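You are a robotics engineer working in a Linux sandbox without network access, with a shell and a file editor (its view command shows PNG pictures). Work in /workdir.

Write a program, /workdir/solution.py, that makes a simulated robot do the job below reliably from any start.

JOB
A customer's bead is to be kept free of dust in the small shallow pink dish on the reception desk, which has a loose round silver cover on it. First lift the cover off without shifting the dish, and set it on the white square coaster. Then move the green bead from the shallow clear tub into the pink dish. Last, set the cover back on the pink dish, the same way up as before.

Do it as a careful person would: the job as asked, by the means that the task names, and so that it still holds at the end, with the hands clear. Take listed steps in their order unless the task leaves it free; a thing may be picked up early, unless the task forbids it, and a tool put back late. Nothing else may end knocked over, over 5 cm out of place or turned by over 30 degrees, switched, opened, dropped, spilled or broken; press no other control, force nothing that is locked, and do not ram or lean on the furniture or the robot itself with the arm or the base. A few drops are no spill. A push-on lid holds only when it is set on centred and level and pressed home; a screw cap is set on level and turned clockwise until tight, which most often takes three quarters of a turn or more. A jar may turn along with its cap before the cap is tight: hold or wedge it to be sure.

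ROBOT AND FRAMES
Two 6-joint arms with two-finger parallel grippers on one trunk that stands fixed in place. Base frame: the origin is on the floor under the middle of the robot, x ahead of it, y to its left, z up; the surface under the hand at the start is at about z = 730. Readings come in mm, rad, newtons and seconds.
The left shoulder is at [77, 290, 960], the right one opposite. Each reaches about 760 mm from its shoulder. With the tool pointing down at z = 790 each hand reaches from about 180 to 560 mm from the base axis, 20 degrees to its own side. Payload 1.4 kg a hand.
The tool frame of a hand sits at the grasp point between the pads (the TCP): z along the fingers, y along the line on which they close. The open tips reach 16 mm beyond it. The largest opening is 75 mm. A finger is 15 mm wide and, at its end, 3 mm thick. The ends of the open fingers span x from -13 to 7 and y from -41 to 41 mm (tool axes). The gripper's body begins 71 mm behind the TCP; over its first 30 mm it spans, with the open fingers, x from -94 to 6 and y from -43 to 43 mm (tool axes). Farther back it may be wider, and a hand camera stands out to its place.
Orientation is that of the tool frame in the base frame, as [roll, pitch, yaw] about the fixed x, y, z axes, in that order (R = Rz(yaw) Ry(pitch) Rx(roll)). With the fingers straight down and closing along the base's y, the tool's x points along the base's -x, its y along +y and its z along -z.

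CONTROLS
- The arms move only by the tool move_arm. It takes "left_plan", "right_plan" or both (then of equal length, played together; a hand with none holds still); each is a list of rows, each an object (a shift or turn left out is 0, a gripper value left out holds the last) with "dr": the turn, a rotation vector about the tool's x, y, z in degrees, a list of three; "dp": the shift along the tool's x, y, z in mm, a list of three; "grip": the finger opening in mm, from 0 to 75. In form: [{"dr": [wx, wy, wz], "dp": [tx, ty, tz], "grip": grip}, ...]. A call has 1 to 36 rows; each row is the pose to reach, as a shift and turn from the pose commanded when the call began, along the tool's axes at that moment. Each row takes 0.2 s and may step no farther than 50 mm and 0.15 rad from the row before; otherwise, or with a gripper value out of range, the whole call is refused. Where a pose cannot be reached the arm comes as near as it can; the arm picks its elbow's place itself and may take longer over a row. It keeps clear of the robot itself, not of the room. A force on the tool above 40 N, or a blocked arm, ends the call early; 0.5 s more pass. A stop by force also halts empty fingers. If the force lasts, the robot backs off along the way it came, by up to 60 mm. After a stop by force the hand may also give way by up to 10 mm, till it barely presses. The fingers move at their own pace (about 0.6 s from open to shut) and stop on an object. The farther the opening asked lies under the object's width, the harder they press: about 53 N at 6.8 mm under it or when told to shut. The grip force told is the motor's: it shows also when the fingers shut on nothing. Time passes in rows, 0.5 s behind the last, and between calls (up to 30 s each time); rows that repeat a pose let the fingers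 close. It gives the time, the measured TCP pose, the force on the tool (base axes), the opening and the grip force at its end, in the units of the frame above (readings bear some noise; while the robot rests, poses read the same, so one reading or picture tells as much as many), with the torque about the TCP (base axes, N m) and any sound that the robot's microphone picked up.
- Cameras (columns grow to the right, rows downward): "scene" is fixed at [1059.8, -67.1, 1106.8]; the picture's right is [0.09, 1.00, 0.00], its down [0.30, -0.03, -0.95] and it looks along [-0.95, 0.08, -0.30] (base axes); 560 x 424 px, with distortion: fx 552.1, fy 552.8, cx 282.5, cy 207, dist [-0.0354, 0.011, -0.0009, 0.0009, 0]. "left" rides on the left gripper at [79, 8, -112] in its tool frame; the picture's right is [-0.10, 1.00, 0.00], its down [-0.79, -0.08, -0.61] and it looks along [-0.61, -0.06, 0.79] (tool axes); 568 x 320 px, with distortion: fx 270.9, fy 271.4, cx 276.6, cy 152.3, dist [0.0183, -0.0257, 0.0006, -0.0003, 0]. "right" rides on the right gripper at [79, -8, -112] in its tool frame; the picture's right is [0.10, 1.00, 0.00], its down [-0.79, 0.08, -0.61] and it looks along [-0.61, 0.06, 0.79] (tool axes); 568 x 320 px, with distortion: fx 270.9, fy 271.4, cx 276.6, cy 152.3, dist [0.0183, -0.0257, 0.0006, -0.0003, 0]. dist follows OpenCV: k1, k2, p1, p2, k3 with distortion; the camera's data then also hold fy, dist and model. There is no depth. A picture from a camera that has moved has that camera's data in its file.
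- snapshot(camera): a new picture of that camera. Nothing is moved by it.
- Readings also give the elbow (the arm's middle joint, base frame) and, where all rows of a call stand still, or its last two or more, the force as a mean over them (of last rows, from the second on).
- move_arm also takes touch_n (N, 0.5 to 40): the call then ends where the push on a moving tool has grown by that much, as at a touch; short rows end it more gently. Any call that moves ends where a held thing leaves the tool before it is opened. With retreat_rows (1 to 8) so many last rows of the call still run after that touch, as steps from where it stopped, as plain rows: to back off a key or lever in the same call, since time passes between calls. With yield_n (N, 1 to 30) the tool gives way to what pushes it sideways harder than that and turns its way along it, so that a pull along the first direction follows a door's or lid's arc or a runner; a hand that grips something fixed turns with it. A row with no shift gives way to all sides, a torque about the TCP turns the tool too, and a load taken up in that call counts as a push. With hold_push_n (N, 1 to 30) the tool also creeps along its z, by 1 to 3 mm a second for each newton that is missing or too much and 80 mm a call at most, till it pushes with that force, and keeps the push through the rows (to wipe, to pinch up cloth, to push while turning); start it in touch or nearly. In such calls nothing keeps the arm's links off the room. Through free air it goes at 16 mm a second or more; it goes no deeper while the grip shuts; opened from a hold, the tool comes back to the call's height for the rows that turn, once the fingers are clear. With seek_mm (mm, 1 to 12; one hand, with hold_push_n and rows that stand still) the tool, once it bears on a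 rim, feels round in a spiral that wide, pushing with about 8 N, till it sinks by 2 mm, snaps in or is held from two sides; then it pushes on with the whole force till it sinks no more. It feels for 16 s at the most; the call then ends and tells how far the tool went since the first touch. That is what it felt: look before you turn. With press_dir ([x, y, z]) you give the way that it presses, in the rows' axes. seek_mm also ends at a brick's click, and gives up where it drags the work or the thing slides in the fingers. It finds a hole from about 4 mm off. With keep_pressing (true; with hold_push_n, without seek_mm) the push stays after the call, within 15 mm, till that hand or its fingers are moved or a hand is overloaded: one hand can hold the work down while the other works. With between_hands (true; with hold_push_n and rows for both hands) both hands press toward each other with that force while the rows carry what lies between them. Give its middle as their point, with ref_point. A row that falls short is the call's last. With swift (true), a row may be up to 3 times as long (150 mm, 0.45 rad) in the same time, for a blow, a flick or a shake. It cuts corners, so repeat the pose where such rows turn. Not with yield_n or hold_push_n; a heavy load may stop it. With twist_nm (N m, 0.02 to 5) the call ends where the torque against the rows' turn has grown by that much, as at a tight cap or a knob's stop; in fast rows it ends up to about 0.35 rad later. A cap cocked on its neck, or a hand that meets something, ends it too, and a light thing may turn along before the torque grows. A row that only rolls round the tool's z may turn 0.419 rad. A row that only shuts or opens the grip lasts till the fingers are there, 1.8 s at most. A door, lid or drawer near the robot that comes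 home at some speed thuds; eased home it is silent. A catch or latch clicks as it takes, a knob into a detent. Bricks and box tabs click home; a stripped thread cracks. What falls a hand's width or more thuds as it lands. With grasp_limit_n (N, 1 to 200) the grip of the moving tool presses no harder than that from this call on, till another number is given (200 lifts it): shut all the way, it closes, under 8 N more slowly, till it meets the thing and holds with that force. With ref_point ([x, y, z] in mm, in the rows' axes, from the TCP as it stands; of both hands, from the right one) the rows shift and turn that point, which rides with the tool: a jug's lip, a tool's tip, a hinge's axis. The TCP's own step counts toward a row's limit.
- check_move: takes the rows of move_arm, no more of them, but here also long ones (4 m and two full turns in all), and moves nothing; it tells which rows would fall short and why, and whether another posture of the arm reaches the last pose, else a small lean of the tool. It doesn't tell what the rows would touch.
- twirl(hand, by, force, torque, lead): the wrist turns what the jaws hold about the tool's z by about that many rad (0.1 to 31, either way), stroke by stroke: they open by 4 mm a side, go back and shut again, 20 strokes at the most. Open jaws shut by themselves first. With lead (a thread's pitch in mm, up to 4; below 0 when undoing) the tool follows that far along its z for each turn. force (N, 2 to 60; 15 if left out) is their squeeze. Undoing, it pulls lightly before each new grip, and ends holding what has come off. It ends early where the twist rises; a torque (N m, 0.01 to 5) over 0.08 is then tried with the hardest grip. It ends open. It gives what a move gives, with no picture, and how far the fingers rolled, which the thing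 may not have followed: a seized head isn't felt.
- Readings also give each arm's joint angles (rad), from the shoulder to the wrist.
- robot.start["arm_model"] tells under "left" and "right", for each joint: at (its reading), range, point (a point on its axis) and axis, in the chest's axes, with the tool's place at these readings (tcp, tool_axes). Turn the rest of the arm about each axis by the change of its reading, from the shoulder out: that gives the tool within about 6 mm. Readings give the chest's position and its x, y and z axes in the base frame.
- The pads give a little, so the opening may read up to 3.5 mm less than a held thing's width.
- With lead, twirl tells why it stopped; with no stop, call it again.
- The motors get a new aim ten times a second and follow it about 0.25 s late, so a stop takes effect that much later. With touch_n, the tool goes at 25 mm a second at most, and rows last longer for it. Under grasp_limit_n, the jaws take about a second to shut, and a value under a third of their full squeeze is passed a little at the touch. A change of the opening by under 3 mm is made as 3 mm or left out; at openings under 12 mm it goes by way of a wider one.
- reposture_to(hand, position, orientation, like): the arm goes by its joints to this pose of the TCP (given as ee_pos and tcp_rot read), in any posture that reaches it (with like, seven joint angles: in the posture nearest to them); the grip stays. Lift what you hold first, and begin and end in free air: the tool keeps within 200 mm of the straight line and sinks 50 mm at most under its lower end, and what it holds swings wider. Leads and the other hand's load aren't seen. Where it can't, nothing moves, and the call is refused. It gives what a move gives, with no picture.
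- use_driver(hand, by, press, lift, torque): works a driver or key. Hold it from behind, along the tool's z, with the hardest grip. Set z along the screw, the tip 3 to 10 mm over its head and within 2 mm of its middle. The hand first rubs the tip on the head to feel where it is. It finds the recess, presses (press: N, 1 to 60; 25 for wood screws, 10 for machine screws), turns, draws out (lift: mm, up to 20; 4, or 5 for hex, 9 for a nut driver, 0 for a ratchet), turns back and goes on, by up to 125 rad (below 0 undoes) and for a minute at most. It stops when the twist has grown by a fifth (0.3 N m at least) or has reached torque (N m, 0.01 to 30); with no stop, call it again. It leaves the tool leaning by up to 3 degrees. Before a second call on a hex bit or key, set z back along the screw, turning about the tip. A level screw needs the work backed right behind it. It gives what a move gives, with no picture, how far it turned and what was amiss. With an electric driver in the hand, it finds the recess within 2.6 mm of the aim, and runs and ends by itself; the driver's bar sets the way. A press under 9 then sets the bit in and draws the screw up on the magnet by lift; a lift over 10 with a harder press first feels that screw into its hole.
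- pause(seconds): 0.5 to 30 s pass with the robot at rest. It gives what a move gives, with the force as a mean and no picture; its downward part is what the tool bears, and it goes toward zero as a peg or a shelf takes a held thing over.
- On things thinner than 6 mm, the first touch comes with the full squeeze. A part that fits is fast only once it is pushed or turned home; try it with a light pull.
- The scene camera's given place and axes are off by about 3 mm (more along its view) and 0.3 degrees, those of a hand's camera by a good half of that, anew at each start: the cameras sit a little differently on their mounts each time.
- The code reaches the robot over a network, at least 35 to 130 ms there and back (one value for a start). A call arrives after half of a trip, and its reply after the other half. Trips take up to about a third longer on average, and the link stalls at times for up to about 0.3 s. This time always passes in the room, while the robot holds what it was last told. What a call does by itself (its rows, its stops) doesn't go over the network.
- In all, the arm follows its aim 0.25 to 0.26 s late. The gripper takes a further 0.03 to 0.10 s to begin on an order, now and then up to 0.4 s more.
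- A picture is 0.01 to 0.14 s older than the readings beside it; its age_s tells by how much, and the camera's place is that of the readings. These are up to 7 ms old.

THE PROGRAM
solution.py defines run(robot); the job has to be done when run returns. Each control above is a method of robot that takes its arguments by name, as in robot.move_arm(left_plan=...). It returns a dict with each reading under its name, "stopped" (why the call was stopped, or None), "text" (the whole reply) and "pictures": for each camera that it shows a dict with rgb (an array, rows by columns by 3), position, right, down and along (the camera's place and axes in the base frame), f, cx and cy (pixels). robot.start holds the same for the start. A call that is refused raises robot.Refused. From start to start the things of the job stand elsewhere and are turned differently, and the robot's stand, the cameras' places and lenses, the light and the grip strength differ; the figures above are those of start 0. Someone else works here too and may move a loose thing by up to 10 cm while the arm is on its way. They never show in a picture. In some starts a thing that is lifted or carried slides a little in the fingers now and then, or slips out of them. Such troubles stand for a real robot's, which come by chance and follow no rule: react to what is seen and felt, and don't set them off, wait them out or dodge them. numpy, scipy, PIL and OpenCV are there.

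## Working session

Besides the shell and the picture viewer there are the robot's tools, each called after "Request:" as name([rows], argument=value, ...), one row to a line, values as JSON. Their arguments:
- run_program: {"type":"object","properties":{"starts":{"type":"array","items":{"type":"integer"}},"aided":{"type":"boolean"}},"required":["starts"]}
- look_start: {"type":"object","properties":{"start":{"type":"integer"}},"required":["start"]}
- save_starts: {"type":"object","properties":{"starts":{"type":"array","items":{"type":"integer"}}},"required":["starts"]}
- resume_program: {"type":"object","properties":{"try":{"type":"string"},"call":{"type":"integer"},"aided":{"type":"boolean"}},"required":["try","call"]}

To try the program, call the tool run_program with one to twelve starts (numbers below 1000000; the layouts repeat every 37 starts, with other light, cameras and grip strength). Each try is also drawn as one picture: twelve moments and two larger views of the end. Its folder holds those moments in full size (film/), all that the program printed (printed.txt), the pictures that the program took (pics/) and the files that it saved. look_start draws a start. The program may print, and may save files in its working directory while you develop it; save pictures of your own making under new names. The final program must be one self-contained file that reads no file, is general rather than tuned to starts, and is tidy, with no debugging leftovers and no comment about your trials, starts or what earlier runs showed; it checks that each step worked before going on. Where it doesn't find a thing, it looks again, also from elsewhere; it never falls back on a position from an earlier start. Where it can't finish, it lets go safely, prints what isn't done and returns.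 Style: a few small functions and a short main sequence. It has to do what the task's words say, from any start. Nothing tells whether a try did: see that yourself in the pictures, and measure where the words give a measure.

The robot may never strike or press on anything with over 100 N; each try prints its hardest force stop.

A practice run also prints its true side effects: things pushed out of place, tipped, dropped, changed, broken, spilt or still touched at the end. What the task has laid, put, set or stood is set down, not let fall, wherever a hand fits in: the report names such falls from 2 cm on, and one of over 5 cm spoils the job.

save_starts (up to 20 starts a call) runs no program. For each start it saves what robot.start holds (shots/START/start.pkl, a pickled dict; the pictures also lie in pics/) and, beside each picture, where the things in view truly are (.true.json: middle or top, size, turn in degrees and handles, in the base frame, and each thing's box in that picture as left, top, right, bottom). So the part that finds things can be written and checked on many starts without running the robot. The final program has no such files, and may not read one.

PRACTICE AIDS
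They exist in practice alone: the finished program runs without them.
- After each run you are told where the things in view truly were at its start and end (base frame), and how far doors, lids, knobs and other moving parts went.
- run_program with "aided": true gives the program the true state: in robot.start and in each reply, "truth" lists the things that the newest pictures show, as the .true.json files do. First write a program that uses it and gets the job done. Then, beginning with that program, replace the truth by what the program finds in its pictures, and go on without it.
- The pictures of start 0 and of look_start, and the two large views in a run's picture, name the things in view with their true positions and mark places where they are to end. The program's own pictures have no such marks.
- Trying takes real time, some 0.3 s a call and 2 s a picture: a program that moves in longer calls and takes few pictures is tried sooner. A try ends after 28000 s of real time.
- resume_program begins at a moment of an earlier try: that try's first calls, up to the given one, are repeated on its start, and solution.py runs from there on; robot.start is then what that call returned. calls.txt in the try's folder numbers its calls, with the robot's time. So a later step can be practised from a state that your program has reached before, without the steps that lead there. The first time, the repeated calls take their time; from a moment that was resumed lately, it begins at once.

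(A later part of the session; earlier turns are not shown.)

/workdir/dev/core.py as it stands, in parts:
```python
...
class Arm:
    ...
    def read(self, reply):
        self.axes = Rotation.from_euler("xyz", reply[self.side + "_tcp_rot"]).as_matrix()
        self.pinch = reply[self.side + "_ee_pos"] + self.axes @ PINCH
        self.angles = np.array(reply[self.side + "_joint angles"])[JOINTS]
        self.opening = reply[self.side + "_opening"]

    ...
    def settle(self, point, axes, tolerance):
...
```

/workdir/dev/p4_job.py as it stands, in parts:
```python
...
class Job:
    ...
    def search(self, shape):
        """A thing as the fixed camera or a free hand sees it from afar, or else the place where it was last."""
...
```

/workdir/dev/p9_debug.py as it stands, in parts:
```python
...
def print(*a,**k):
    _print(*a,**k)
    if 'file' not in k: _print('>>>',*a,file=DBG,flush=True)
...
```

Request:
run_program(starts=[300,301,302,303,304,305,306,307,308,309,310,311], aided=true)

```text
start 300: the program ran to its end; ended at 176 s after 98 calls; force stops 0; side effects: none; picture: runs/017_start300/film.png
truly, at the start (base frame, mm): plug middle [450.0, -10.0, 766.0], turned -90.0 degrees; blank coaster middle [344.0, 102.0, 732.0], turned -91.0 degrees; letter bead middle [490.0, -180.0, 742.0], turned -90.0 degrees; resin mould middle [450.0, -10.0, 741.0], turned -90.0 degrees; lidded tub middle [494.0, -183.0, 749.0], turned -90.0 degrees; price stand middle [520.0, -323.0, 880.0], turned -178.0 degrees; block frame middle [350.0, -486.0, 1120.0], turned -98.0 degrees; drink flask lid middle [712.0, 208.0, 878.0], turned -90.0 degrees; craft case lid middle [498.0, 470.0, 791.0], turned to -0.0 degrees (shut 0.0, open 115.0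); drink flask middle [712.0, 208.0, 793.0], turned -90.0 degrees
truly, at the end (base frame, mm): plug middle [451.0, -10.0, 766.0], turned -90.0 degrees; blank coaster middle [344.0, 102.0, 732.0], turned -91.0 degrees; resin mould middle [450.0, -10.0, 741.0], turned -90.0 degrees; price stand middle [520.0, -323.0, 880.0], turned -178.0 degrees; lidded tub middle [494.0, -183.0, 749.0], turned -90.0 degrees; block frame middle [350.0, -486.0, 1120.0], turned -98.0 degrees; craft case lid middle [498.0, 470.0, 791.0], turned to -0.0 degrees (shut 0.0, open 115.0); craft case middle [498.0, 470.0, 755.0], turned -58.0 degrees; water bottle middle [659.0, -234.0, 864.0], turned -90.0 degrees; drink flask lid middle [712.0, 208.0, 878.0], turned -90.0 degrees
truly, parts that move: craft case lid turns from 0 (shut) to 115 (open) degrees: -0 at the start, -0 to -0 on the way, -0 at the end
Done: the bead lies in the dish and the cover is back on it.

start 301: the program ran to its end; ended at 182 s after 96 calls; force stops 0; side effects: none; picture: runs/017_start301/film.png
truly, at the start (base frame, mm): plug middle [450.0, -60.0, 766.0], turned -90.0 degrees; blank coaster middle [479.0, 101.0, 732.0], turned 180.0 degrees; letter bead middle [490.0, -230.0, 742.0], turned -90.0 degrees; resin mould middle [450.0, -60.0, 741.0], turned -90.0 degrees; price stand middle [520.0, -373.0, 880.0], turned -178.0 degrees; lidded tub middle [494.0, -234.0, 749.0], turned -90.0 degrees; water bottle middle [659.0, -284.0, 864.0], turned -90.0 degrees; block frame middle [350.0, -537.0, 1120.0], turned -98.0 degrees; mobile phone middle [686.0, -133.0, 734.0], turned 10.0 degrees; drink flask lid middle [712.0, 157.0, 878.0], turned -90.0 degrees; craft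 case lid middle [498.0, 419.0, 791.0], turned to -0.0 degrees (shut 0.0, open 115.0); drink flask middle [712.0, 157.0, 793.0], turned -90.0 degrees; craft case middle [498.0, 419.0, 755.0], turned -58.0 degrees
truly, at the end (base frame, mm): plug middle [451.0, -60.0, 766.0], turned -83.0 degrees; blank coaster middle [479.0, 101.0, 732.0], turned 180.0 degrees; resin mould middle [450.0, -60.0, 741.0], turned -90.0 degrees; price stand middle [520.0, -373.0, 880.0], turned -178.0 degrees; lidded tub middle [494.0, -234.0, 749.0], turned -90.0 degrees; craft case lid middle [498.0, 419.0, 791.0], turned to -0.0 degrees (shut 0.0, open 115.0); craft case middle [498.0, 419.0, 755.0], turned -58.0 degrees; block frame middle [350.0, -537.0, 1120.0], turned -98.0 degrees; water bottle middle [659.0, -284.0, 864.0], turned -90.0 degrees; drink flask lid middle [712.0, 157.0, 878.0], turned -90.0 degrees
truly, parts that move: craft case lid turns from 0 (shut) to 115 (open) degrees: -0 at the start, -0 to -0 on the way, -0 at the end
Done: the bead lies in the dish and the cover is back on it.

start 302: the program ran to its end; ended at 175 s after 93 calls; force stops 0; side effects: none; picture: runs/017_start302/film.png
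truly, at the start (base frame, mm): plug middle [450.0, -10.0, 766.0], turned -90.0 degrees; blank coaster middle [500.0, 122.0, 732.0], turned 61.0 degrees; letter bead middle [490.0, -180.0, 742.0], turned -90.0 degrees; resin mould middle [450.0, -10.0, 741.0], turned -90.0 degrees; price stand middle [520.0, -323.0, 880.0], turned -178.0 degrees; lidded tub middle [494.0, -184.0, 749.0], turned -90.0 degrees; block frame middle [350.0, -487.0, 1120.0], turned -98.0 degrees; lid middle [659.0, -234.0, 993.0], turned -90.0 degrees; water bottle middle [659.0, -234.0, 864.0], turned -90.0 degrees; drink flask lid middle [712.0, 207.0, 878.0], turned -90.0 degrees; craft case lid middle [498.0, 469.0, 791.0], turned to -0.0 degrees (shut 0.0, open 115.0)
truly, at the end (base frame, mm): plug middle [451.0, -11.0, 766.0], turned -84.0 degrees; blank coaster middle [500.0, 121.0, 732.0], turned 61.0 degrees; resin mould middle [450.0, -10.0, 741.0], turned -90.0 degrees; price stand middle [520.0, -323.0, 880.0], turned -178.0 degrees; lidded tub middle [494.0, -184.0, 749.0], turned -90.0 degrees; block frame middle [350.0, -487.0, 1120.0], turned -98.0 degrees; craft case lid middle [498.0, 469.0, 791.0], turned to -0.0 degrees (shut 0.0, open 115.0); craft case middle [498.0, 469.0, 755.0], turned -58.0 degrees; lid middle [659.0, -234.0, 993.0], turned -90.0 degrees; water bottle middle [659.0, -234.0, 864.0], turned -90.0 degrees; drink flask lid middle [712.0, 207.0, 878.0], turned -90.0 degrees
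truly, parts that move: craft case lid turns from 0 (shut) to 115 (open) degrees: -0 at the start, -0 to -0 on the way, -0 at the end
Done: the bead lies in the dish and the cover is back on it.

start 303: the program ran to its end; ended at 171 s after 87 calls; force stops 0; side effects: none; picture: runs/017_start303/film.png
truly, at the start (base frame, mm): plug middle [500.0, 40.0, 766.0], turned -90.0 degrees; blank coaster middle [419.0, 234.0, 732.0], turned -40.0 degrees; letter bead middle [540.0, -130.0, 742.0], turned -90.0 degrees; resin mould middle [500.0, 40.0, 741.0], turned -90.0 degrees; price stand middle [570.0, -273.0, 880.0], turned -178.0 degrees; lidded tub middle [544.0, -134.0, 749.0], turned -90.0 degrees; lid middle [709.0, -184.0, 993.0], turned -90.0 degrees; water bottle middle [709.0, -184.0, 864.0], turned -90.0 degrees
truly, at the end (base frame, mm): plug middle [500.0, 39.0, 766.0], turned -77.0 degrees; blank coaster middle [419.0, 233.0, 732.0], turned -40.0 degrees; resin mould middle [500.0, 40.0, 741.0], turned -90.0 degrees; price stand middle [570.0, -273.0, 880.0], turned -178.0 degrees; lidded tub middle [544.0, -134.0, 749.0], turned -90.0 degrees; craft case lid middle [548.0, 519.0, 791.0], turned to -0.0 degrees (shut 0.0, open 115.0); craft case middle [548.0, 519.0, 755.0], turned -58.0 degrees; lid middle [709.0, -184.0, 993.0], turned -90.0 degrees; water bottle middle [709.0, -184.0, 864.0], turned -90.0 degrees
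truly, parts that move: craft case lid turns from 0 (shut) to 115 (open) degrees: -0 at the start, -0 to -0 on the way, -0 at the end
Done: the bead lies in the dish and the cover is back on it.

start 304: the program ran to its end; ended at 199 s after 105 calls; force stops 0; side effects: none; picture: runs/017_start304/film.png
truly, at the start (base frame, mm): plug middle [450.0, -60.0, 766.0], turned -90.0 degrees; blank coaster middle [418.0, 122.0, 732.0], turned 70.0 degrees; letter bead middle [490.0, -230.0, 742.0], turned -90.0 degrees; resin mould middle [450.0, -60.0, 741.0], turned -90.0 degrees; lidded tub middle [494.0, -234.0, 749.0], turned -90.0 degrees; price stand middle [520.0, -373.0, 880.0], turned -178.0 degrees; lid middle [659.0, -284.0, 993.0], turned -90.0 degrees; water bottle middle [659.0, -284.0, 864.0], turned -90.0 degrees; mobile phone middle [686.0, -133.0, 734.0], turned 10.0 degrees; drink flask lid middle [712.0, 157.0, 878.0], turned -90.0 degrees; craft case lid middle [498.0, 419.0, 791.0], turned to -0.0 degrees (shut 0.0, open 115.0); craft case middle [498.0, 419.0, 755.0], turned -58.0 degrees; drink flask middle [712.0, 157.0, 793.0], turned -90.0 degrees
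truly, at the end (base frame, mm): plug middle [450.0, -60.0, 766.0], turned -84.0 degrees; blank coaster middle [418.0, 122.0, 732.0], turned 70.0 degrees; resin mould middle [450.0, -60.0, 741.0], turned -90.0 degrees; price stand middle [520.0, -373.0, 880.0], turned -178.0 degrees; lidded tub middle [494.0, -234.0, 749.0], turned -90.0 degrees; craft case lid middle [498.0, 419.0, 791.0], turned to -0.0 degrees (shut 0.0, open 115.0); craft case middle [498.0, 419.0, 755.0], turned -58.0 degrees; lid middle [659.0, -284.0, 993.0], turned -90.0 degrees; water bottle middle [659.0, -284.0, 864.0], turned -90.0 degrees; drink flask lid middle [712.0, 157.0, 878.0], turned -90.0 degrees
truly, parts that move: craft case lid turns from 0 (shut) to 115 (open) degrees: -0 at the start, -0 to -0 on the way, -0 at the end
Done: the bead lies in the dish and the cover is back on it.

start 305: the program ran to its end; ended at 321 s after 169 calls; force stops 0; side effects: none; picture: runs/017_start305/film.png
truly, at the start (base frame, mm): plug middle [550.0, -10.0, 766.0], turned -90.0 degrees; blank coaster middle [565.0, 134.0, 732.0], turned 37.0 degrees; letter bead middle [590.0, -180.0, 742.0], turned -90.0 degrees; resin mould middle [550.0, -10.0, 741.0], turned -90.0 degrees; lidded tub middle [594.0, -184.0, 749.0], turned -90.0 degrees; price stand middle [620.0, -323.0, 880.0], turned -178.0 degrees; lid middle [759.0, -234.0, 993.0], turned -90.0 degrees; water bottle middle [759.0, -234.0, 864.0], turned -90.0 degrees
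truly, at the end (base frame, mm): plug middle [550.0, -10.0, 766.0], turned -88.0 degrees; blank coaster middle [565.0, 134.0, 732.0], turned 37.0 degrees; resin mould middle [550.0, -10.0, 741.0], turned -90.0 degrees; price stand middle [620.0, -323.0, 880.0], turned -178.0 degrees; lidded tub middle [594.0, -184.0, 749.0], turned -90.0 degrees; craft case lid middle [598.0, 469.0, 791.0], turned to -0.0 degrees (shut 0.0, open 115.0); craft case middle [598.0, 469.0, 755.0], turned -58.0 degrees
truly, parts that move: craft case lid turns from 0 (shut) to 115 (open) degrees: -0 at the start, -0 to -0 on the way, -0 at the end
While setting the cover back on the dish: the left arm was stopped (stopped in row 12 (left hand): the held thing left the tool; the commanded pose is now the measured one).
Done: the bead lies in the dish and the cover is back on it.

start 306: the program ran to its end; ended at 168 s after 91 calls; force stops 0; side effects: none; picture: runs/017_start306/film.png
truly, at the start (base frame, mm): plug middle [450.0, -60.0, 766.0], turned -90.0 degrees; blank coaster middle [361.0, 73.0, 732.0], turned -98.0 degrees; letter bead middle [490.0, -230.0, 742.0], turned -90.0 degrees; resin mould middle [450.0, -60.0, 741.0], turned -90.0 degrees; lidded tub middle [494.0, -234.0, 749.0], turned -90.0 degrees; price stand middle [520.0, -373.0, 880.0], turned -178.0 degrees; block frame middle [350.0, -537.0, 1120.0], turned -98.0 degrees; water bottle middle [659.0, -284.0, 864.0], turned -90.0 degrees
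truly, at the end (base frame, mm): plug middle [451.0, -61.0, 766.0], turned -77.0 degrees; blank coaster middle [361.0, 73.0, 732.0], turned -98.0 degrees; resin mould middle [450.0, -60.0, 741.0], turned -90.0 degrees; price stand middle [520.0, -373.0, 880.0], turned -178.0 degrees; lidded tub middle [494.0, -234.0, 749.0], turned -90.0 degrees; craft case lid middle [498.0, 419.0, 791.0], turned to -0.0 degrees (shut 0.0, open 115.0); craft case middle [498.0, 419.0, 755.0], turned -58.0 degrees; block frame middle [350.0, -537.0, 1120.0], turned -98.0 degrees; water bottle middle [659.0, -284.0, 864.0], turned -90.0 degrees; drink flask lid middle [712.0, 157.0, 878.0], turned -90.0 degrees
truly, parts that move: craft case lid turns from 0 (shut) to 115 (open) degrees: -0 at the start, -0 to -0 on the way, -0 at the end
Done: the bead lies in the dish and the cover is back on it.

start 307: the program ran to its end; ended at 295 s after 150 calls; force stops 0; side effects: none; picture: runs/017_start307/film.png
truly, at the start (base frame, mm): plug middle [500.0, 40.0, 766.0], turned -90.0 degrees; blank coaster middle [482.0, 237.0, 732.0], turned -31.0 degrees; letter bead middle [540.0, -130.0, 742.0], turned -90.0 degrees; resin mould middle [500.0, 40.0, 741.0], turned -90.0 degrees; lidded tub middle [544.0, -134.0, 749.0], turned -90.0 degrees; price stand middle [570.0, -273.0, 880.0], turned -178.0 degrees; block frame middle [400.0, -437.0, 1120.0], turned -98.0 degrees; craft case lid middle [548.0, 519.0, 791.0], turned to -0.0 degrees (shut 0.0, open 115.0); water bottle middle [709.0, -184.0, 864.0], turned -90.0 degrees
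truly, at the end (base frame, mm): plug middle [501.0, 39.0, 766.0], turned -68.0 degrees; blank coaster middle [482.0, 236.0, 732.0], turned -31.0 degrees; resin mould middle [500.0, 40.0, 741.0], turned -90.0 degrees; block frame middle [400.0, -437.0, 1120.0], turned -98.0 degrees; price stand middle [570.0, -273.0, 880.0], turned -178.0 degrees; lidded tub middle [544.0, -134.0, 749.0], turned -90.0 degrees; craft case lid middle [548.0, 519.0, 791.0], turned to -0.0 degrees (shut 0.0, open 115.0); craft case middle [548.0, 519.0, 755.0], turned -58.0 degrees; water bottle middle [709.0, -184.0, 864.0], turned -90.0 degrees
truly, parts that move: craft case lid turns from 0 (shut) to 115 (open) degrees: -0 at the start, -0 to -0 on the way, -0 at the end
While setting the cover back on the dish: the left arm was stopped (stopped in row 17 (left hand): the held thing left the tool; the commanded pose is now the measured one).
Done: the bead lies in the dish and the cover is back on it.

start 308: the program ran to its end; ended at 187 s after 94 calls; force stops 0; side effects: none; picture: runs/017_start308/film.png
truly, at the start (base frame, mm): plug middle [500.0, -10.0, 766.0], turned -90.0 degrees; blank coaster middle [598.0, 156.0, 732.0], turned -39.0 degrees; letter bead middle [540.0, -180.0, 742.0], turned -90.0 degrees; resin mould middle [500.0, -10.0, 741.0], turned -90.0 degrees; lidded tub middle [544.0, -184.0, 749.0], turned -90.0 degrees; price stand middle [570.0, -323.0, 880.0], turned -178.0 degrees; craft case lid middle [548.0, 469.0, 791.0], turned to -0.0 degrees (shut 0.0, open 115.0); craft case middle [548.0, 469.0, 755.0], turned -58.0 degrees; block frame middle [400.0, -487.0, 1120.0], turned -98.0 degrees; lid middle [709.0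, -234.0, 993.0], turned -90.0 degrees; drink flask lid middle [762.0, 207.0, 878.0], turned -90.0 degrees; water bottle middle [709.0, -234.0, 864.0], turned -90.0 degrees; drink flask middle [762.0, 207.0, 793.0], turned -90.0 degrees
truly, at the end (base frame, mm): plug middle [498.0, -9.0, 766.0], turned -101.0 degrees; blank coaster middle [598.0, 155.0, 732.0], turned -39.0 degrees; resin mould middle [500.0, -10.0, 741.0], turned -90.0 degrees; price stand middle [570.0, -323.0, 880.0], turned -178.0 degrees; block frame middle [400.0, -487.0, 1120.0], turned -98.0 degrees; lidded tub middle [544.0, -184.0, 749.0], turned -90.0 degrees; craft case lid middle [548.0, 469.0, 791.0], turned to -0.0 degrees (shut 0.0, open 115.0); craft case middle [548.0, 469.0, 755.0], turned -58.0 degrees; lid middle [709.0, -234.0, 993.0], turned -90.0 degrees; water bottle middle [709.0, -234.0, 864.0], turned -90.0 degrees
truly, parts that move: craft case lid turns from 0 (shut) to 115 (open) degrees: -0 at the start, -0 to -0 on the way, -0 at the end
Done: the bead lies in the dish and the cover is back on it.

start 309: the program ran to its end; ended at 182 s after 91 calls; force stops 0; side effects: none; picture: runs/017_start309/film.png
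truly, at the start (base frame, mm): plug middle [500.0, 40.0, 766.0], turned -90.0 degrees; blank coaster middle [415.0, 175.0, 732.0], turned -86.0 degrees; letter bead middle [540.0, -130.0, 742.0], turned -90.0 degrees; resin mould middle [500.0, 40.0, 741.0], turned -90.0 degrees; price stand middle [570.0, -273.0, 880.0], turned -178.0 degrees; block frame middle [400.0, -437.0, 1120.0], turned -98.0 degrees; lidded tub middle [544.0, -134.0, 749.0], turned -90.0 degrees; drink flask lid middle [762.0, 257.0, 878.0], turned -90.0 degrees; craft case lid middle [548.0, 519.0, 791.0], turned to -0.0 degrees (shut 0.0, open 115.0); water bottle middle [709.0, -184.0, 864.0], turned -90.0 degrees; drink flask middle [762.0, 257.0, 793.0], turned -90.0 degrees; craft case middle [548.0, 519.0, 755.0], turned -58.0 degrees
truly, at the end (base frame, mm): plug middle [500.0, 39.0, 766.0], turned -104.0 degrees; blank coaster middle [415.0, 175.0, 732.0], turned -86.0 degrees; resin mould middle [500.0, 40.0, 741.0], turned -90.0 degrees; block frame middle [400.0, -437.0, 1120.0], turned -98.0 degrees; price stand middle [570.0, -273.0, 880.0], turned -178.0 degrees; lidded tub middle [544.0, -134.0, 749.0], turned -90.0 degrees; craft case lid middle [548.0, 519.0, 791.0], turned to -0.0 degrees (shut 0.0, open 115.0); craft case middle [548.0, 519.0, 755.0], turned -58.0 degrees; water bottle middle [709.0, -184.0, 864.0], turned -90.0 degrees
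truly, parts that move: craft case lid turns from 0 (shut) to 115 (open) degrees: -0 at the start, -0 to -0 on the way, -0 at the end
Done: the bead lies in the dish and the cover is back on it.

start 310: the program ran to its end; ended at 183 s after 95 calls; force stops 0; side effects: none; picture: runs/017_start310/film.png
truly, at the start (base frame, mm): plug middle [450.0, -60.0, 766.0], turned -90.0 degrees; blank coaster middle [495.0, 123.0, 732.0], turned -98.0 degrees; letter bead middle [490.0, -230.0, 742.0], turned -90.0 degrees; resin mould middle [450.0, -60.0, 741.0], turned -90.0 degrees; lidded tub middle [494.0, -234.0, 749.0], turned -90.0 degrees; price stand middle [520.0, -373.0, 880.0], turned -178.0 degrees; lid middle [659.0, -284.0, 993.0], turned -90.0 degrees; drink flask lid middle [712.0, 157.0, 878.0], turned -90.0 degrees; water bottle middle [659.0, -284.0, 864.0], turned -90.0 degrees; craft case lid middle [498.0, 419.0, 791.0], turned to -0.0 degrees (shut 0.0, open 115.0); drink flask middle [712.0, 157.0, 793.0], turned -90.0 degrees; craft case middle [498.0, 419.0, 755.0], turned -58.0 degrees
truly, at the end (base frame, mm): plug middle [451.0, -60.0, 766.0], turned -90.0 degrees; blank coaster middle [495.0, 123.0, 732.0], turned -98.0 degrees; resin mould middle [450.0, -60.0, 741.0], turned -90.0 degrees; price stand middle [520.0, -373.0, 880.0], turned -178.0 degrees; lidded tub middle [494.0, -234.0, 749.0], turned -90.0 degrees; craft case lid middle [498.0, 419.0, 791.0], turned to -0.0 degrees (shut 0.0, open 115.0); craft case middle [498.0, 419.0, 755.0], turned -58.0 degrees; lid middle [659.0, -284.0, 993.0], turned -90.0 degrees; water bottle middle [659.0, -284.0, 864.0], turned -90.0 degrees; drink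 flask lid middle [712.0, 157.0, 878.0], turned -90.0 degrees
truly, parts that move: craft case lid turns from 0 (shut) to 115 (open) degrees: -0 at the start, -0 to -0 on the way, -0 at the end
Done: the bead lies in the dish and the cover is back on it.

start 311: the program ran to its end; ended at 176 s after 97 calls; force stops 0; side effects: none; picture: runs/017_start311/film.png
truly, at the start (base frame, mm): plug middle [450.0, -10.0, 766.0], turned -90.0 degrees; blank coaster middle [346.0, 121.0, 732.0], turned -15.0 degrees; letter bead middle [490.0, -180.0, 742.0], turned -90.0 degrees; resin mould middle [450.0, -10.0, 741.0], turned -90.0 degrees; price stand middle [520.0, -323.0, 880.0], turned -178.0 degrees; lidded tub middle [494.0, -184.0, 749.0], turned -90.0 degrees; block frame middle [350.0, -487.0, 1120.0], turned -98.0 degrees; water bottle middle [659.0, -234.0, 864.0], turned -90.0 degrees; drink flask lid middle [712.0, 207.0, 878.0], turned -90.0 degrees; craft case lid middle [498.0, 469.0, 791.0], turned to -0.0 degrees (shut 0.0, open 115.0); drink flask middle [712.0, 207.0, 793.0], turned -90.0 degrees
truly, at the end (base frame, mm): plug middle [450.0, -10.0, 766.0], turned -88.0 degrees; blank coaster middle [346.0, 121.0, 732.0], turned -15.0 degrees; resin mould middle [450.0, -10.0, 741.0], turned -90.0 degrees; price stand middle [520.0, -323.0, 880.0], turned -178.0 degrees; lidded tub middle [494.0, -184.0, 749.0], turned -90.0 degrees; block frame middle [350.0, -487.0, 1120.0], turned -98.0 degrees; craft case lid middle [498.0, 469.0, 791.0], turned to -0.0 degrees (shut 0.0, open 115.0); craft case middle [498.0, 469.0, 755.0], turned -58.0 degrees; water bottle middle [659.0, -234.0, 864.0], turned -90.0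 degrees; drink flask lid middle [712.0, 207.0, 878.0], turned -90.0 degrees
truly, parts that move: craft case lid turns from 0 (shut) to 115 (open) degrees: -0 at the start, -0 to -0 on the way, -0 at the end
Done: the bead lies in the dish and the cover is back on it.
```

```bash
cd /workdir/dev; cat > t23.py <<'EOF'
import re,glob,sys
for f in sorted(sum([glob.glob(f'../runs/{p}*/debug.txt') for p in sys.argv[1:]],[])):
    L=open(f).read().split('\n'); out=[]
    for i,l in enumerate(L):
        m=re.search(r'grip 0 -> ([\d.]+)',l)
        if m and float(m[1])>10:
            before=[x for x in L[:i] if 'handle-pinch' in x][-1]; name=before.split(':')[0].strip()
            hp=lambda x: re.search(r'handle-pinch (\[[^\]]*\])',x)[1]
            creep=L[i+1].split('creep')[-1]
            seq=[];op=''
            for x in L[i+1:]:
                if 'rise' in x and not op: op=x.split()[-1]
                if 'left the tool' in x and '>>>' in x: seq.append('LOST '+re.search(r'row \d+',x)[0]); break
                if 'INJECTED' in x: seq.append('inj'); break
                if re.search(r'grip (40|27) ->',x): break
                if 'handle-pinch' in x: seq.append(hp(x))
            import numpy as np
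            v=lambda s: np.array([float(t) for t in s.strip('[] ').split()])
            big=any(s.startswith('LOST') for s in seq) or any(s[0]=='[' and np.linalg.norm(v(s)-v(hp(before))+v(creep)*0)>(3 if 'cover' in name else 4.5) for s in seq)
            if big: print(f.split('/')[2],name,'open',m[1],op,'before',hp(before),'creep',creep,'then',*dict.fromkeys(seq))
EOF
python3 t23.py 006 007 008 009 014 015 016 017
```

```text
Traceback (most recent call last):
  File "/workdir/dev/t23.py", line 19, in <module>
    big=any(s.startswith('LOST') for s in seq) or any(s[0]=='[' and np.linalg.norm(v(s)-v(hp(before))+v(creep)*0)>(3 if 'cover' in name else 4.5) for s in seq)
                                                  ~~~^^^^^^^^^^^^^^^^^^^^^^^^^^^^^^^^^^^^^^^^^^^^^^^^^^^^^^^^^^^^^^^^^^^^^^^^^^^^^^^^^^^^^^^^^^^^^^^^^^^^^^^^^^
  File "/workdir/dev/t23.py", line 19, in <genexpr>
    big=any(s.startswith('LOST') for s in seq) or any(s[0]=='[' and np.linalg.norm(v(s)-v(hp(before))+v(creep)*0)>(3 if 'cover' in name else 4.5) for s in seq)
                                                                                                      ~^^^^^^^
  File "/workdir/dev/t23.py", line 18, in <lambda>
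    v=lambda s: np.array([float(t) for t in s.strip('[] ').split()])
                          ~~~~~^^^
ValueError: could not convert string to float: '#23'
```

```bash
cd /workdir/dev; sed -i "s/creep=L\[i+1\].split('creep')\[-1\]/creep=L[i+1].split('creep')[-1] if 'creep' in L[i+1] else '[0 0 0]'/" t23.py; python3 t23.py 006 007 008 009 014 015 016 017
```

```text
008_start100 cover open 19.9 19.9 before [-0.2 -0.2  1. ] creep [0 0 0] then [ 0.4 -0.3  1.6] [ 0.5 -0.4  1.5] [ -0.3   0.4 -42. ] [-0.1 -0.  -1.8] [ 3.5  3.  -3.3] [ 3.9  3.4 -4.1] [ 4.7  3.5 -4.4] [ 5.1  4.  -5.1]
008_start100 bead open 15.4 15.4 before [-0.1 -0.  -1.8] creep [0 0 0] then [ 3.5  3.  -3.3] [ 3.9  3.4 -4.1] [ 4.7  3.5 -4.4] [ 5.1  4.  -5.1]
008_start100 cover open 19.9 19.9 before [-0.6 -0.6 -0.1] creep [0 0 0] then [-0.4  0.   3. ]
008_start101 cover open 19.8 19.8 before [ 0.3 -0.7 -0.1] creep [0 0 0] then [-0.4 -0.3  0.1] [-0.6 -0.4  0.3] [-0.4 -0.3 -0. ] [-0.5 -0.3  0. ] [ -1.2  -1.2 -41.1] [-0.6  1.2  0.9] [-0.5  0.5  0.6] [ 0.7  0.5 -0.3] [ 2.2  1.5 -1.6] [ 2.8  2.1 -2.5] [ 3.7  2.6 -3.5]
008_start101 bead open 15.2 15.2 before [-0.5  0.5  0.6] creep [0 0 0] then [ 0.7  0.5 -0.3] [ 2.2  1.5 -1.6] [ 2.8  2.1 -2.5] [ 3.7  2.6 -3.5]
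008_start101 cover open 19.5 19.5 before [-0.9 -0.1 -0.6] creep [0 0 0] then [-0.8 -0.6 -3.9] [-0.7 -0.5 -4. ] [-0.7 -0.6 -4. ]
008_start102 cover open 19.6 19.6 before [-1.4  1.  -0.2] creep [0 0 0] then [-1.1  0.9  2.2] [-1.2  1.   2.2] [-0.9  0.9  2. ] [-0.9  0.9  2.1] [ -1.8   0.5 -42.5] [ 0.4  2.8 -0.4] [ 0.1 -0.1 -0.3] [ 0.9  0.6 -1.1] [ 1.6  1.1 -1.9] [ 2.2  1.8 -2.4] [ 2.7  2.3 -3.1] [ 3.4  2.7 -3.9] [ 4.3  3.  -4.7]
008_start102 bead open 15.2 15.2 before [ 0.1 -0.1 -0.3] creep [0 0 0] then [ 0.9  0.6 -1.1] [ 1.6  1.1 -1.9] [ 2.2  1.8 -2.4] [ 2.7  2.3 -3.1] [ 3.4  2.7 -3.9] [ 4.3  3.  -4.7]
008_start102 cover open 20.0 20.0 before [-0.5  0.9  0.5] creep [0 0 0] then [ 0.1 -0.3  3.4] [ 0.  -0.3  3.4] [  0.4   3.5 -20.7] [  0.6   3.1 -23.2] [ -0.4   1.3 -22.2] [-0.8 -0.4  0.8] [ 0.2  0.1 -0.6] [ 0.3  0.1 -0.6] [ 0.5  0.1 -0.7] [ 0.4  0.1 -0.7] [  2.5  -0.2 -34. ] [-0.3  1.6  0.5] [ 0.   0.6 -0.1] [-0.5  0.3 -0. ] [-0.5  0.3 -0.1] [-0.4  0.3 -0.1]
008_start102 cover open 20.0 20.0 before [-0.8 -0.4  0.8] creep [0 0 0] then [ 0.2  0.1 -0.6] [ 0.3  0.1 -0.6] [ 0.5  0.1 -0.7] [ 0.4  0.1 -0.7] [  2.5  -0.2 -34. ] [-0.3  1.6  0.5] [ 0.   0.6 -0.1] [-0.5  0.3 -0. ] [-0.5  0.3 -0.1] [-0.4  0.3 -0.1]
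008_start103 cover open 19.7 19.7 before [ 0.1 -0.3 -1.1] creep [0 0 0] then [-1.7  0.6 -1.5] [-1.5  0.6 -1.6] [  1.4  -0.  -42.3] [ 1.2  0.7 -0.2] [ 1.5  1.5 -1.6] [ 2.9  2.8 -2.9] [ 4.   3.6 -4.2]
008_start103 bead open 15.4 15.4 before [ 1.2  0.7 -0.2] creep [0 0 0] then [ 1.5  1.5 -1.6] [ 2.9  2.8 -2.9] [ 4.   3.6 -4.2]
008_start12 cover open 19.9 19.9 before [-0.4  1.  -0.5] creep [0 0 0] then [-1.   0.1  0.1] [-1.   0.1  0. ] [ -1.3   1.4 -41.6] [ 3.5  0.4 -0.6] [-0.  -1.4 -1. ] [-1.4 -0.8  0.2] [-1.5 -0.5 -1.4] [-0.   0.7 -3. ] [ 1.4  1.7 -4.4] [ 2.4  2.4 -5.5] [ 3.   3.  -6.4]
008_start12 bead open 15.4 15.4 before [-1.4 -0.8  0.2] creep [0 0 0] then [-1.5 -0.5 -1.4] [-0.   0.7 -3. ] [ 1.4  1.7 -4.4] [ 2.4  2.4 -5.5] [ 3.   3.  -6.4]
008_start13 cover open 19.6 19.6 before [ 0.5 -0.3 -0.5] creep [0 0 0] then [-1.7  0.5 -0.3] [-1.6  0.5 -0.3] [ -1.6  -0.6 -41.5] [3.4 0.6 1.3] [-0.9 -0.8  1.2] [0.2 0.3 0.3] [ 1.6  1.6 -0.9] [ 2.7  2.2 -1.8] [ 3.   3.4 -1.8]
008_start13 bead open 15.2 15.2 before [-0.9 -0.8  1.2] creep [0 0 0] then [0.2 0.3 0.3] [ 1.6  1.6 -0.9] [ 2.7  2.2 -1.8] [ 3.   3.4 -1.8]
008_start13 cover open 19.6 19.6 before [0.4 0.7 0.3] creep [0 0 0] then LOST row 9
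008_start13 cover open 19.6 18.8 before [-0.4  0.6  0.4] creep [0 0 0] then [ 0.7 -1.2 -6.5] [ 0.7 -0.6 -6.7] [ 0.8 -0.6 -6.8]
008_start18 cover open 19.8 19.8 before [0.1 0.7 0. ] creep [0 0 0] then [-0.2  0.4 -0.3] [-0.2  0.4 -0.2] [-0.   0.3 -0.3] [ -0.    3.1 -40.9] [ -1.2  -0.  -41.4] [ 0.7 -0.9 -1.2] [-0.8 -0.4 -0.1] [-0.3  0.3 -2.8] [ 1.9  2.5 -5.3] [ 3.2  3.6 -7. ] [ 4.4  4.5 -8.3] [ 4.9  5.2 -9.1]
008_start18 bead open 15.2 15.2 before [-0.8 -0.4 -0.1] creep [0 0 0] then [-0.3  0.3 -2.8] [ 1.9  2.5 -5.3] [ 3.2  3.6 -7. ] [ 4.4  4.5 -8.3] [ 4.9  5.2 -9.1]
008_start18 cover open 19.8 19.8 before [ 0.5 -0.9 -0.1] creep [0 0 0] then [ 0.1 -0.3  0.2] [ 0.1 -0.3  0.3] [ 38.7 -20.  -53.4] [ -0.8  -0.3 -17.9] [ -0.3   1.4 -21.7] [ 0.8 -0.1  0.6] [ 1.9 -1.4  2.8] [ 2.1 -1.5  2.7] [  2.5  -2.4 -31.2] [-0.2 -0.9  0.8] [0.3 0.  0.8] [-0.7  0.4  1.5] [-0.7  0.4  1.4]
008_start18 cover open 20.0 20.0 before [ 0.8 -0.1  0.6] creep [0 0 0] then [ 1.9 -1.4  2.8] [ 2.1 -1.5  2.7] [  2.5  -2.4 -31.2] [-0.2 -0.9  0.8] [0.3 0.  0.8] [-0.7  0.4  1.5] [-0.7  0.4  1.4]
008_start2 cover open 19.8 19.8 before [-0.1  1.  -0.1] creep [0 0 0] then [ 1.3 -0.4  2. ] [ 1.5 -0.4  1.9] [ 1.6 -0.3  1.9] [  1.8   0.9 -43. ] [ 2.1  0.4 -1.1] [ 0.1  0.2 -1.3] [ 0.4  0.7 -0.4] [ 2.1  2.  -1.7] [ 3.2  3.1 -2.8] [ 3.9  3.6 -3.4]
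008_start2 bead open 15.4 15.4 before [ 0.1  0.2 -1.3] creep [0 0 0] then [ 0.4  0.7 -0.4] [ 2.1  2.  -1.7] [ 3.2  3.1 -2.8] [ 3.9  3.6 -3.4]
008_start33 cover open 19.9 19.9 before [-0.5 -0.4  0.8] creep [0 0 0] then [ 1.6 -0.6  4.4] [ 1.7 -0.7  4.3] [ -0.1   1.1 -41.2] [ 1.1 -0.6 -0.7] [ 3.   2.4 -2.5] [ 3.8  3.1 -3.2] [ 4.8  3.7 -4.5]
008_start33 bead open 15.1 15.1 before [ 1.1 -0.6 -0.7] creep [0 0 0] then [ 3.   2.4 -2.5] [ 3.8  3.1 -3.2] [ 4.8  3.7 -4.5]
008_start38 cover open 19.7 19.7 before [-1.   0.5 -0.5] creep [0 0 0] then [-3.3  1.  -2.2] [-3.   1.  -2.4] [  0.8   4.7 -41.1] [ -0.1   3.3 -40.8] [ -0.2   0.5 -39.2] [-0.4 -2.5 -0.6] [-0.5  0.4 -0.5] [ 2.4  1.9 -0.1] [ 2.7  2.1 -0.5] [ 3.2  2.3 -0.9] [ 3.6  2.5 -1.3]
008_start38 bead open 15.3 15.3 before [-0.5  0.4 -0.5] creep [0 0 0] then [ 2.4  1.9 -0.1] [ 2.7  2.1 -0.5] [ 3.2  2.3 -0.9] [ 3.6  2.5 -1.3]
008_start38 cover open 19.9 19.9 before [-0.1  0.6  0.7] creep [0 0 0] then [ 1.7 -1.4  2.6] [ 1.9 -1.5  2.5]
008_start4 cover open 19.8 19.8 before [-0.7  0.   1. ] creep [0 0 0] then [-0.7  0.8  1.7] [-0.5  0.6  1.5] [  0.4   3.2 -41.6] [ -1.3  -1.  -41.4] [ 1.6  0.1 -1. ] [ 3.   2.7 -1.4] [ 3.3  3.  -1.7] [ 3.8  3.4 -2.1] [ 4.1  3.7 -2.5]
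008_start4 bead open 15.2 15.2 before [ 1.6  0.1 -1. ] creep [0 0 0] then [ 3.   2.7 -1.4] [ 3.3  3.  -1.7] [ 3.8  3.4 -2.1] [ 4.1  3.7 -2.5]
008_start9 cover open 19.7 19.7 before [0.  0.5 0. ] creep [0 0 0] then [-2.2  0.8 -4.7] [-2.4  0.8 -4.6] [-2.2  0.7 -4.8] [-2.1  0.8 -4.8] [-2.2  0.8 -4.8] [  0.3  -1.8 -39.7] [-0.3  0.7 -0.4] [1.3 1.2 1.1] [2.9 1.7 1. ] [2.9 1.6 1.3]
008_start9 cover open 19.7 19.7 before [-0.5  0.1 -0.8] creep [0 0 0] then [-2.   1.   0.1] [-1.9  1.   0.1] [ -1.4   0.5 -17.9] [  0.4   0.  -21. ] [ 1.6  0.6 -1. ] [-0.1  1.  -1.9] LOST row 14
008_start9 cover open 19.7 19.7 before [-0.1  1.  -1.9] creep [0 0 0] then LOST row 14
008_start9 cover open 19.7 19.7 before [0.1 1.1 0.4] creep [0 0 0] then [ 0.6 -0.3  2.4] [ 0.8 -0.3  2.2] [ -0.    1.6 -34.2] [-0.6 -0.  -0. ] LOST row 15
008_start9 cover open 19.7  before [-0.6 -0.  -0. ] creep [0 0 0] then LOST row 15
008_start9 cover open 19.7 19.7 before [-0.5 -1.1  0.5] creep [0 0 0] then [-2.1  1.1  0.4] [-2.2  1.1  0.4] [ -0.9   2.3 -15.7] [ -0.6  -1.  -23.4] [-1.9 -0.1 -0.7] [-0.4  0.8 -0.5] [-0.8  0.3 -0.8] [-0.9  0.3 -0.8] [-0.7  0.2 -0.9] [  2.1  -0.2 -32.2] [-0.8  1.4  0.1] [-0.8  0.4  0. ] [-2.5  1.3 -1. ] [-2.5  1.3 -1.1]
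008_start9 cover open 19.7 19.7 before [-0.4  0.8 -0.5] creep [0 0 0] then [-0.8  0.3 -0.8] [-0.9  0.3 -0.8] [-0.7  0.2 -0.9] [  2.1  -0.2 -32.2] [-0.8  1.4  0.1] [-0.8  0.4  0. ] [-2.5  1.3 -1. ] [-2.5  1.3 -1.1]
009_start102 cover open 20.0 20.0 before [-0.8  0.7 -0.5] creep  [-1.6  1.7 -4.2] then [-0.1  0.3  3.9] [-0.2  0.3  3.9] [0.2 0.3 3.7] [ -2.3   3.4 -34.7] [ -0.7  -0.1 -36.2] [-1.1 -1.4 -1. ] [-0.   0.5 -0.5] [ 1.8  1.  -1.7] [ 1.8  1.  -1.8] [ 3.1  1.7 -2.8] [ 3.5  2.4 -3.5] [ 3.8  2.6 -3.8]
009_start102 bead open 15.2 15.2 before [-0.   0.5 -0.5] creep  [-0.2 -0.5 -0.4] then [ 1.8  1.  -1.7] [ 1.8  1.  -1.8] [ 3.1  1.7 -2.8] [ 3.5  2.4 -3.5] [ 3.8  2.6 -3.8]
009_start12 cover open 19.9 19.9 before [ 0.2 -0.1 -0.8] creep  [-0.8  0.6 -0.3] then [ 0.3 -0.2 -1.1] [ 0.4 -0.2 -1.2] [ 0.4 -0.3 -1.2] [ -4.    1.2 -38.8] [ -0.7   0.3 -34.6] [ 3.6  0.2 -1.9] [ 0.4 -1.7 -0. ] [ 0.1 -0.5 -0.1] [ 0.7  0.4 -0.4] [ 0.9  0.6 -0.8] [ 1.5  0.5 -0.9] [ 1.8  0.8 -1.4]
009_start13 cover open 20.0 19.6 before [0.7 0.3 1.2] creep  [-0.   0.2  0.1] then [-0.6 -0.  -8. ] [-0.6  0.1 -8. ] [-0.3  0.1 -8.1] [-0.3  0.  -8.1] [ -1.4   2.  -35.1] [ -0.9  -0.8 -34. ] [ 0.7  1.1 -0.6] [-1.9 -0.1  0.5] [ 0.5  0.4 -0.1] [ 1.   0.8 -0.6] [ 2.6  2.2 -1.9] [ 3.2  3.1 -1.9] [ 4.1  3.4 -3.6]
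009_start13 bead open 15.2 15.2 before [-1.9 -0.1  0.5] creep  [-0.3 -0.1  0.4] then [ 0.5  0.4 -0.1] [ 1.   0.8 -0.6] [ 2.6  2.2 -1.9] [ 3.2  3.1 -1.9] [ 4.1  3.4 -3.6]
009_start13 cover open 19.2 19.2 before [-0.9  0.1 -0.8] creep  [-4.2  1.9 -1.3] then [ 2.6 -1.6  1. ] [ 2.7 -1.5  1. ] [ 2.7 -1.6  1. ]
009_start18 cover open 19.8 19.8 before [-1.   0.5 -1. ] creep  [ 1.4 -0.7  0.1] then [-2.8  2.6 -1.5] [-2.8  2.5 -1.5] [-2.6  2.3 -1.7] [ -3.4   1.2 -35.8] [ -1.5  -0.6 -38.5] [-0.3 -0.  -3.8] [-0.2  0.3  0.3] [ 0.5  0.6 -2.1] [ 1.2  1.3 -3.1] [ 2.2  1.9 -5.7] [ 3.3  2.9 -7.1] [ 4.   3.6 -8.1] [ 4.5  4.2 -8.9]
009_start18 bead open 15.2 15.2 before [-0.2  0.3  0.3] creep  [0.4 0.6 1.1] then [ 0.5  0.6 -2.1] [ 1.2  1.3 -3.1] [ 2.2  1.9 -5.7] [ 3.3  2.9 -7.1] [ 4.   3.6 -8.1] [ 4.5  4.2 -8.9]
009_start27 cover open 19.7 19.7 before [-0.8 -0.5  0.2] creep  [-0.8  0.2 -0.6] then [-0.8 -0.3  1. ] [-0.8 -0.4  1. ] [-1.1 -0.6  1.3] [  0.1   0.7 -37.7] [-0.5  0.3 -2.2] [-0.1 -1.8 -0.6] [-0.1 -0.4 -0.7] [ 1.4  1.  -2.1] [ 2.1  1.4 -3.1] [ 3.6  2.4 -4.3] [ 4.6  3.1 -5.6]
009_start27 bead open 15.3 15.3 before [-0.1 -0.4 -0.7] creep  [ 0.  -1.   0.3] then [ 1.4  1.  -2.1] [ 2.1  1.4 -3.1] [ 3.6  2.4 -4.3] [ 4.6  3.1 -5.6]
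009_start9 cover open 19.7 19.7 before [-0.   1.4 -1.7] creep  [ 0.2 -0.1  0.3] then [-0.9  0.3 -2.8] [-1.1  0.4 -2.6] [ -1.3  -2.6 -35.6] [ -0.4   0.3 -35.2] [ 0.6  0.9 -1.1] [-0.7  0.6 -0.4] [-0.2 -0.3 -0.2] [ 3.8  1.8 -3. ] [ 4.9  2.7 -4. ] [ 6.1  3.7 -5. ] [ 7.3  4.5 -6. ] [ 8.2  5.1 -6.5]
009_start9 bead open 15.3 15.3 before [-0.7  0.6 -0.4] creep  [-0.5 -0.4  0. ] then [-0.2 -0.3 -0.2] [ 3.8  1.8 -3. ] [ 4.9  2.7 -4. ] [ 6.1  3.7 -5. ] [ 7.3  4.5 -6. ] [ 8.2  5.1 -6.5]
009_start9 bead open 15.3 15.3 before [-0.4 -0.5  0.4] creep  [-1.3 -0.5 -3.6] then [1.4 0.4 2.5] [0.9 1.  2.5] [3.8 2.9 2.5] [9.4 5.3 2.5] [9.7 6.  2.6] [12.1  9.5  2.6] [14.3  8.4  2.6]
009_start9 bead open 15.3 15.3 before [-0.5  0.2 -0.3] creep  [-0.5  0.4 -0.7] then [ 0.4  0.3 -0.3] [ 2.3  1.5 -1.9] [ 3.2  1.5 -2.2] [ 3.3  1.7 -2.5]
009_start9 cover open 20.1 20.1 before [-0.7 -0.3  0.7] creep  [-3.1 -0.5 -1.4] then [ 0.5 -0.1  1.7] [ 0.4 -0.   1.7] [ 0.6 -0.2  1.6] [ 35.9 -25.3 -53.1]
014_start13 cover open 19.2  before [0.3 0.6 0. ] creep  [-0.2 -0.5 -0.3] then LOST row 11
014_start13 cover open 19.2  before [-0.2 -0.1  0.1] creep  [ 0.  -0.1  0. ] then LOST row 13
014_start9 cover open 20.1 19.7 before [-0.3 -0.3  0.1] creep  [-1.   0.4 -2.6] then LOST row 11
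017_start302 cover open 20.0 19.6 before [0.4 0.9 0.3] creep  [-0.8 -0.1 -0. ] then [-0.1 -0.2 -8.9] [-0.2 -0.  -8.9] [-0.1 -0.1 -9. ] [-0.1 -0.1 -8.9]
017_start305 cover open 19.8 19.8 before [-1.2  0.1 -1.4] creep  [-0.1 -0.1 -0.7] then LOST row 12
017_start307 bead open 15.2 15.2 before [ 1.   0.4 -1. ] creep  [-0.1  0.1  0.1] then [ 1.9  1.8 -1.6] [ 4.4  4.3 -3.7]
017_start307 cover open 19.8 19.8 before [0.7 0.2 0.9] creep  [ 1.6 -0.5  1. ] then LOST row 17
017_start308 bead open 15.1 15.1 before [ 1.2 -0.7  0.3] creep  [-0.9 -0.3 -0.4] then [ 1.8  1.1 -2.1] [ 2.9  1.7 -3.2] [ 3.6  1.8 -3.6]
017_start309 bead open 15.3 15.3 before [ 0.4  0.  -0.4] creep  [-0.  -0.1 -0. ] then [ 1.6  1.2 -1.5] [ 3.6  2.8 -3.2]
```

```bash
cd /workdir/dev; cat > t24.py <<'EOF'
import re,glob,sys,numpy as np
np.set_printoptions(precision=1,suppress=True,linewidth=200)
A=[]
for f in sorted(sum([glob.glob(f'../runs/{p}*/debug.txt') for p in sys.argv[1:]],[])):
    t=open(f).read()
    m=re.search(r'grip 0 -> 15\.\d \[([^\]]*)\]\n.*\n.*rise \[([^\]]*)\](?:\n.*settle.*)*\n\s*truth bead \[[^\]]*\] -> \[([^\]]*)\]',t)
    if m:
        g,r,b=[np.array(x.split(),float) for x in m.groups()]
        A.append([734+r[2]-g[2]-767,b[2]-767])
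A=np.array(A); print(len(A)); print(np.sort(A[:,0])); print(np.sort(A[:,1]))
EOF
python3 t24.py 014 016 017
```

```text
0Traceback (most recent call last):
  File "/workdir/dev/t24.py", line 10, in <module>
    A=np.array(A); print(len(A)); print(np.sort(A[:,0])); print(np.sort(A[:,1]))
                                                ~^^^^^
IndexError: too many indices for array: array is 1-dimensional, but 2 were indexed
```

```bash
cd /workdir/dev; sed -i 's/grip 0 -> 15\\.\\d \\\[(\[^\\\]\]\*)\\\]\\n\.\*\\n\.\*rise/XX/' t24.py; python3 - <<'EOF'
import re,glob,sys,numpy as np
np.set_printoptions(precision=1,suppress=True,linewidth=200)
A=[]
vec=lambda l: np.array(re.findall(r'\[([^\]]*)\]',l)[-1].split(),float)
for f in sorted(sum([glob.glob(f'/workdir/runs/{p}*/debug.txt') for p in ('014','016','017')],[])):
    L=open(f).read().split('\n')
    i=[k for k,l in enumerate(L) if re.search(r'grip 0 -> 15',l)][0]
    r=[l for l in L[i:i+5] if 'rise' in l]; b=[l for l in L[i:i+9] if 'truth bead' in l]
    if r and b and vec(b[0])[2]>750: A.append([734+vec(r[0])[2]-vec(L[i])[2]-767,vec(b[0])[2]-767])
A=np.array(A); print(len(A)); print(np.sort(A[:,0])); print(np.sort(A[:,1]))
EOF
```

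```text
Traceback (most recent call last):
  File "<stdin>", line 7, in <module>
IndexError: list index out of range
```

```bash
cd /workdir/dev; cat > t24.py <<'EOF'
import re,glob,sys,numpy as np
np.set_printoptions(precision=1,suppress=True,linewidth=200)
A=[]
vec=lambda l: np.array(re.findall(r'\[([^\]]*)\]',l)[-1].split(),float)
for f in sorted(sum([glob.glob(f'/workdir/runs/{p}*/debug.txt') for p in sys.argv[1:]],[])):
    L=open(f).read().split('\n')
    I=[k for k,l in enumerate(L) if re.search(r'grip 0 -> 1[45]',l)]
    if not I: print('no bead grip in',f,len(L)); continue
    i=I[0]
    r=[l for l in L[i:i+5] if 'rise' in l]; b=[l for l in L[i:i+9] if 'truth bead' in l]
    if r and b and vec(b[0])[2]>750: A.append([734+vec(r[0])[2]-vec(L[i])[2]-767,vec(b[0])[2]-767])
A=np.array(A); print(len(A)); print(np.sort(A[:,0])); print(np.sort(A[:,1]))
EOF
python3 t24.py 014 016 017
```

```text
26
[2.5 3.5 4.1 4.1 4.1 4.1 4.2 4.3 4.3 4.4 4.6 4.8 5.1 5.2 5.2 5.8 6.  6.1 6.1 6.1 6.2 6.6 6.7 6.7 8.  8. ]
[ 0.  1.  1.  2.  2.  2.  2.  3.  3.  3.  3.  4.  4.  4.  4.  5.  5.  5.  5.  5.  6.  6.  6.  7.  8. 10.]
```

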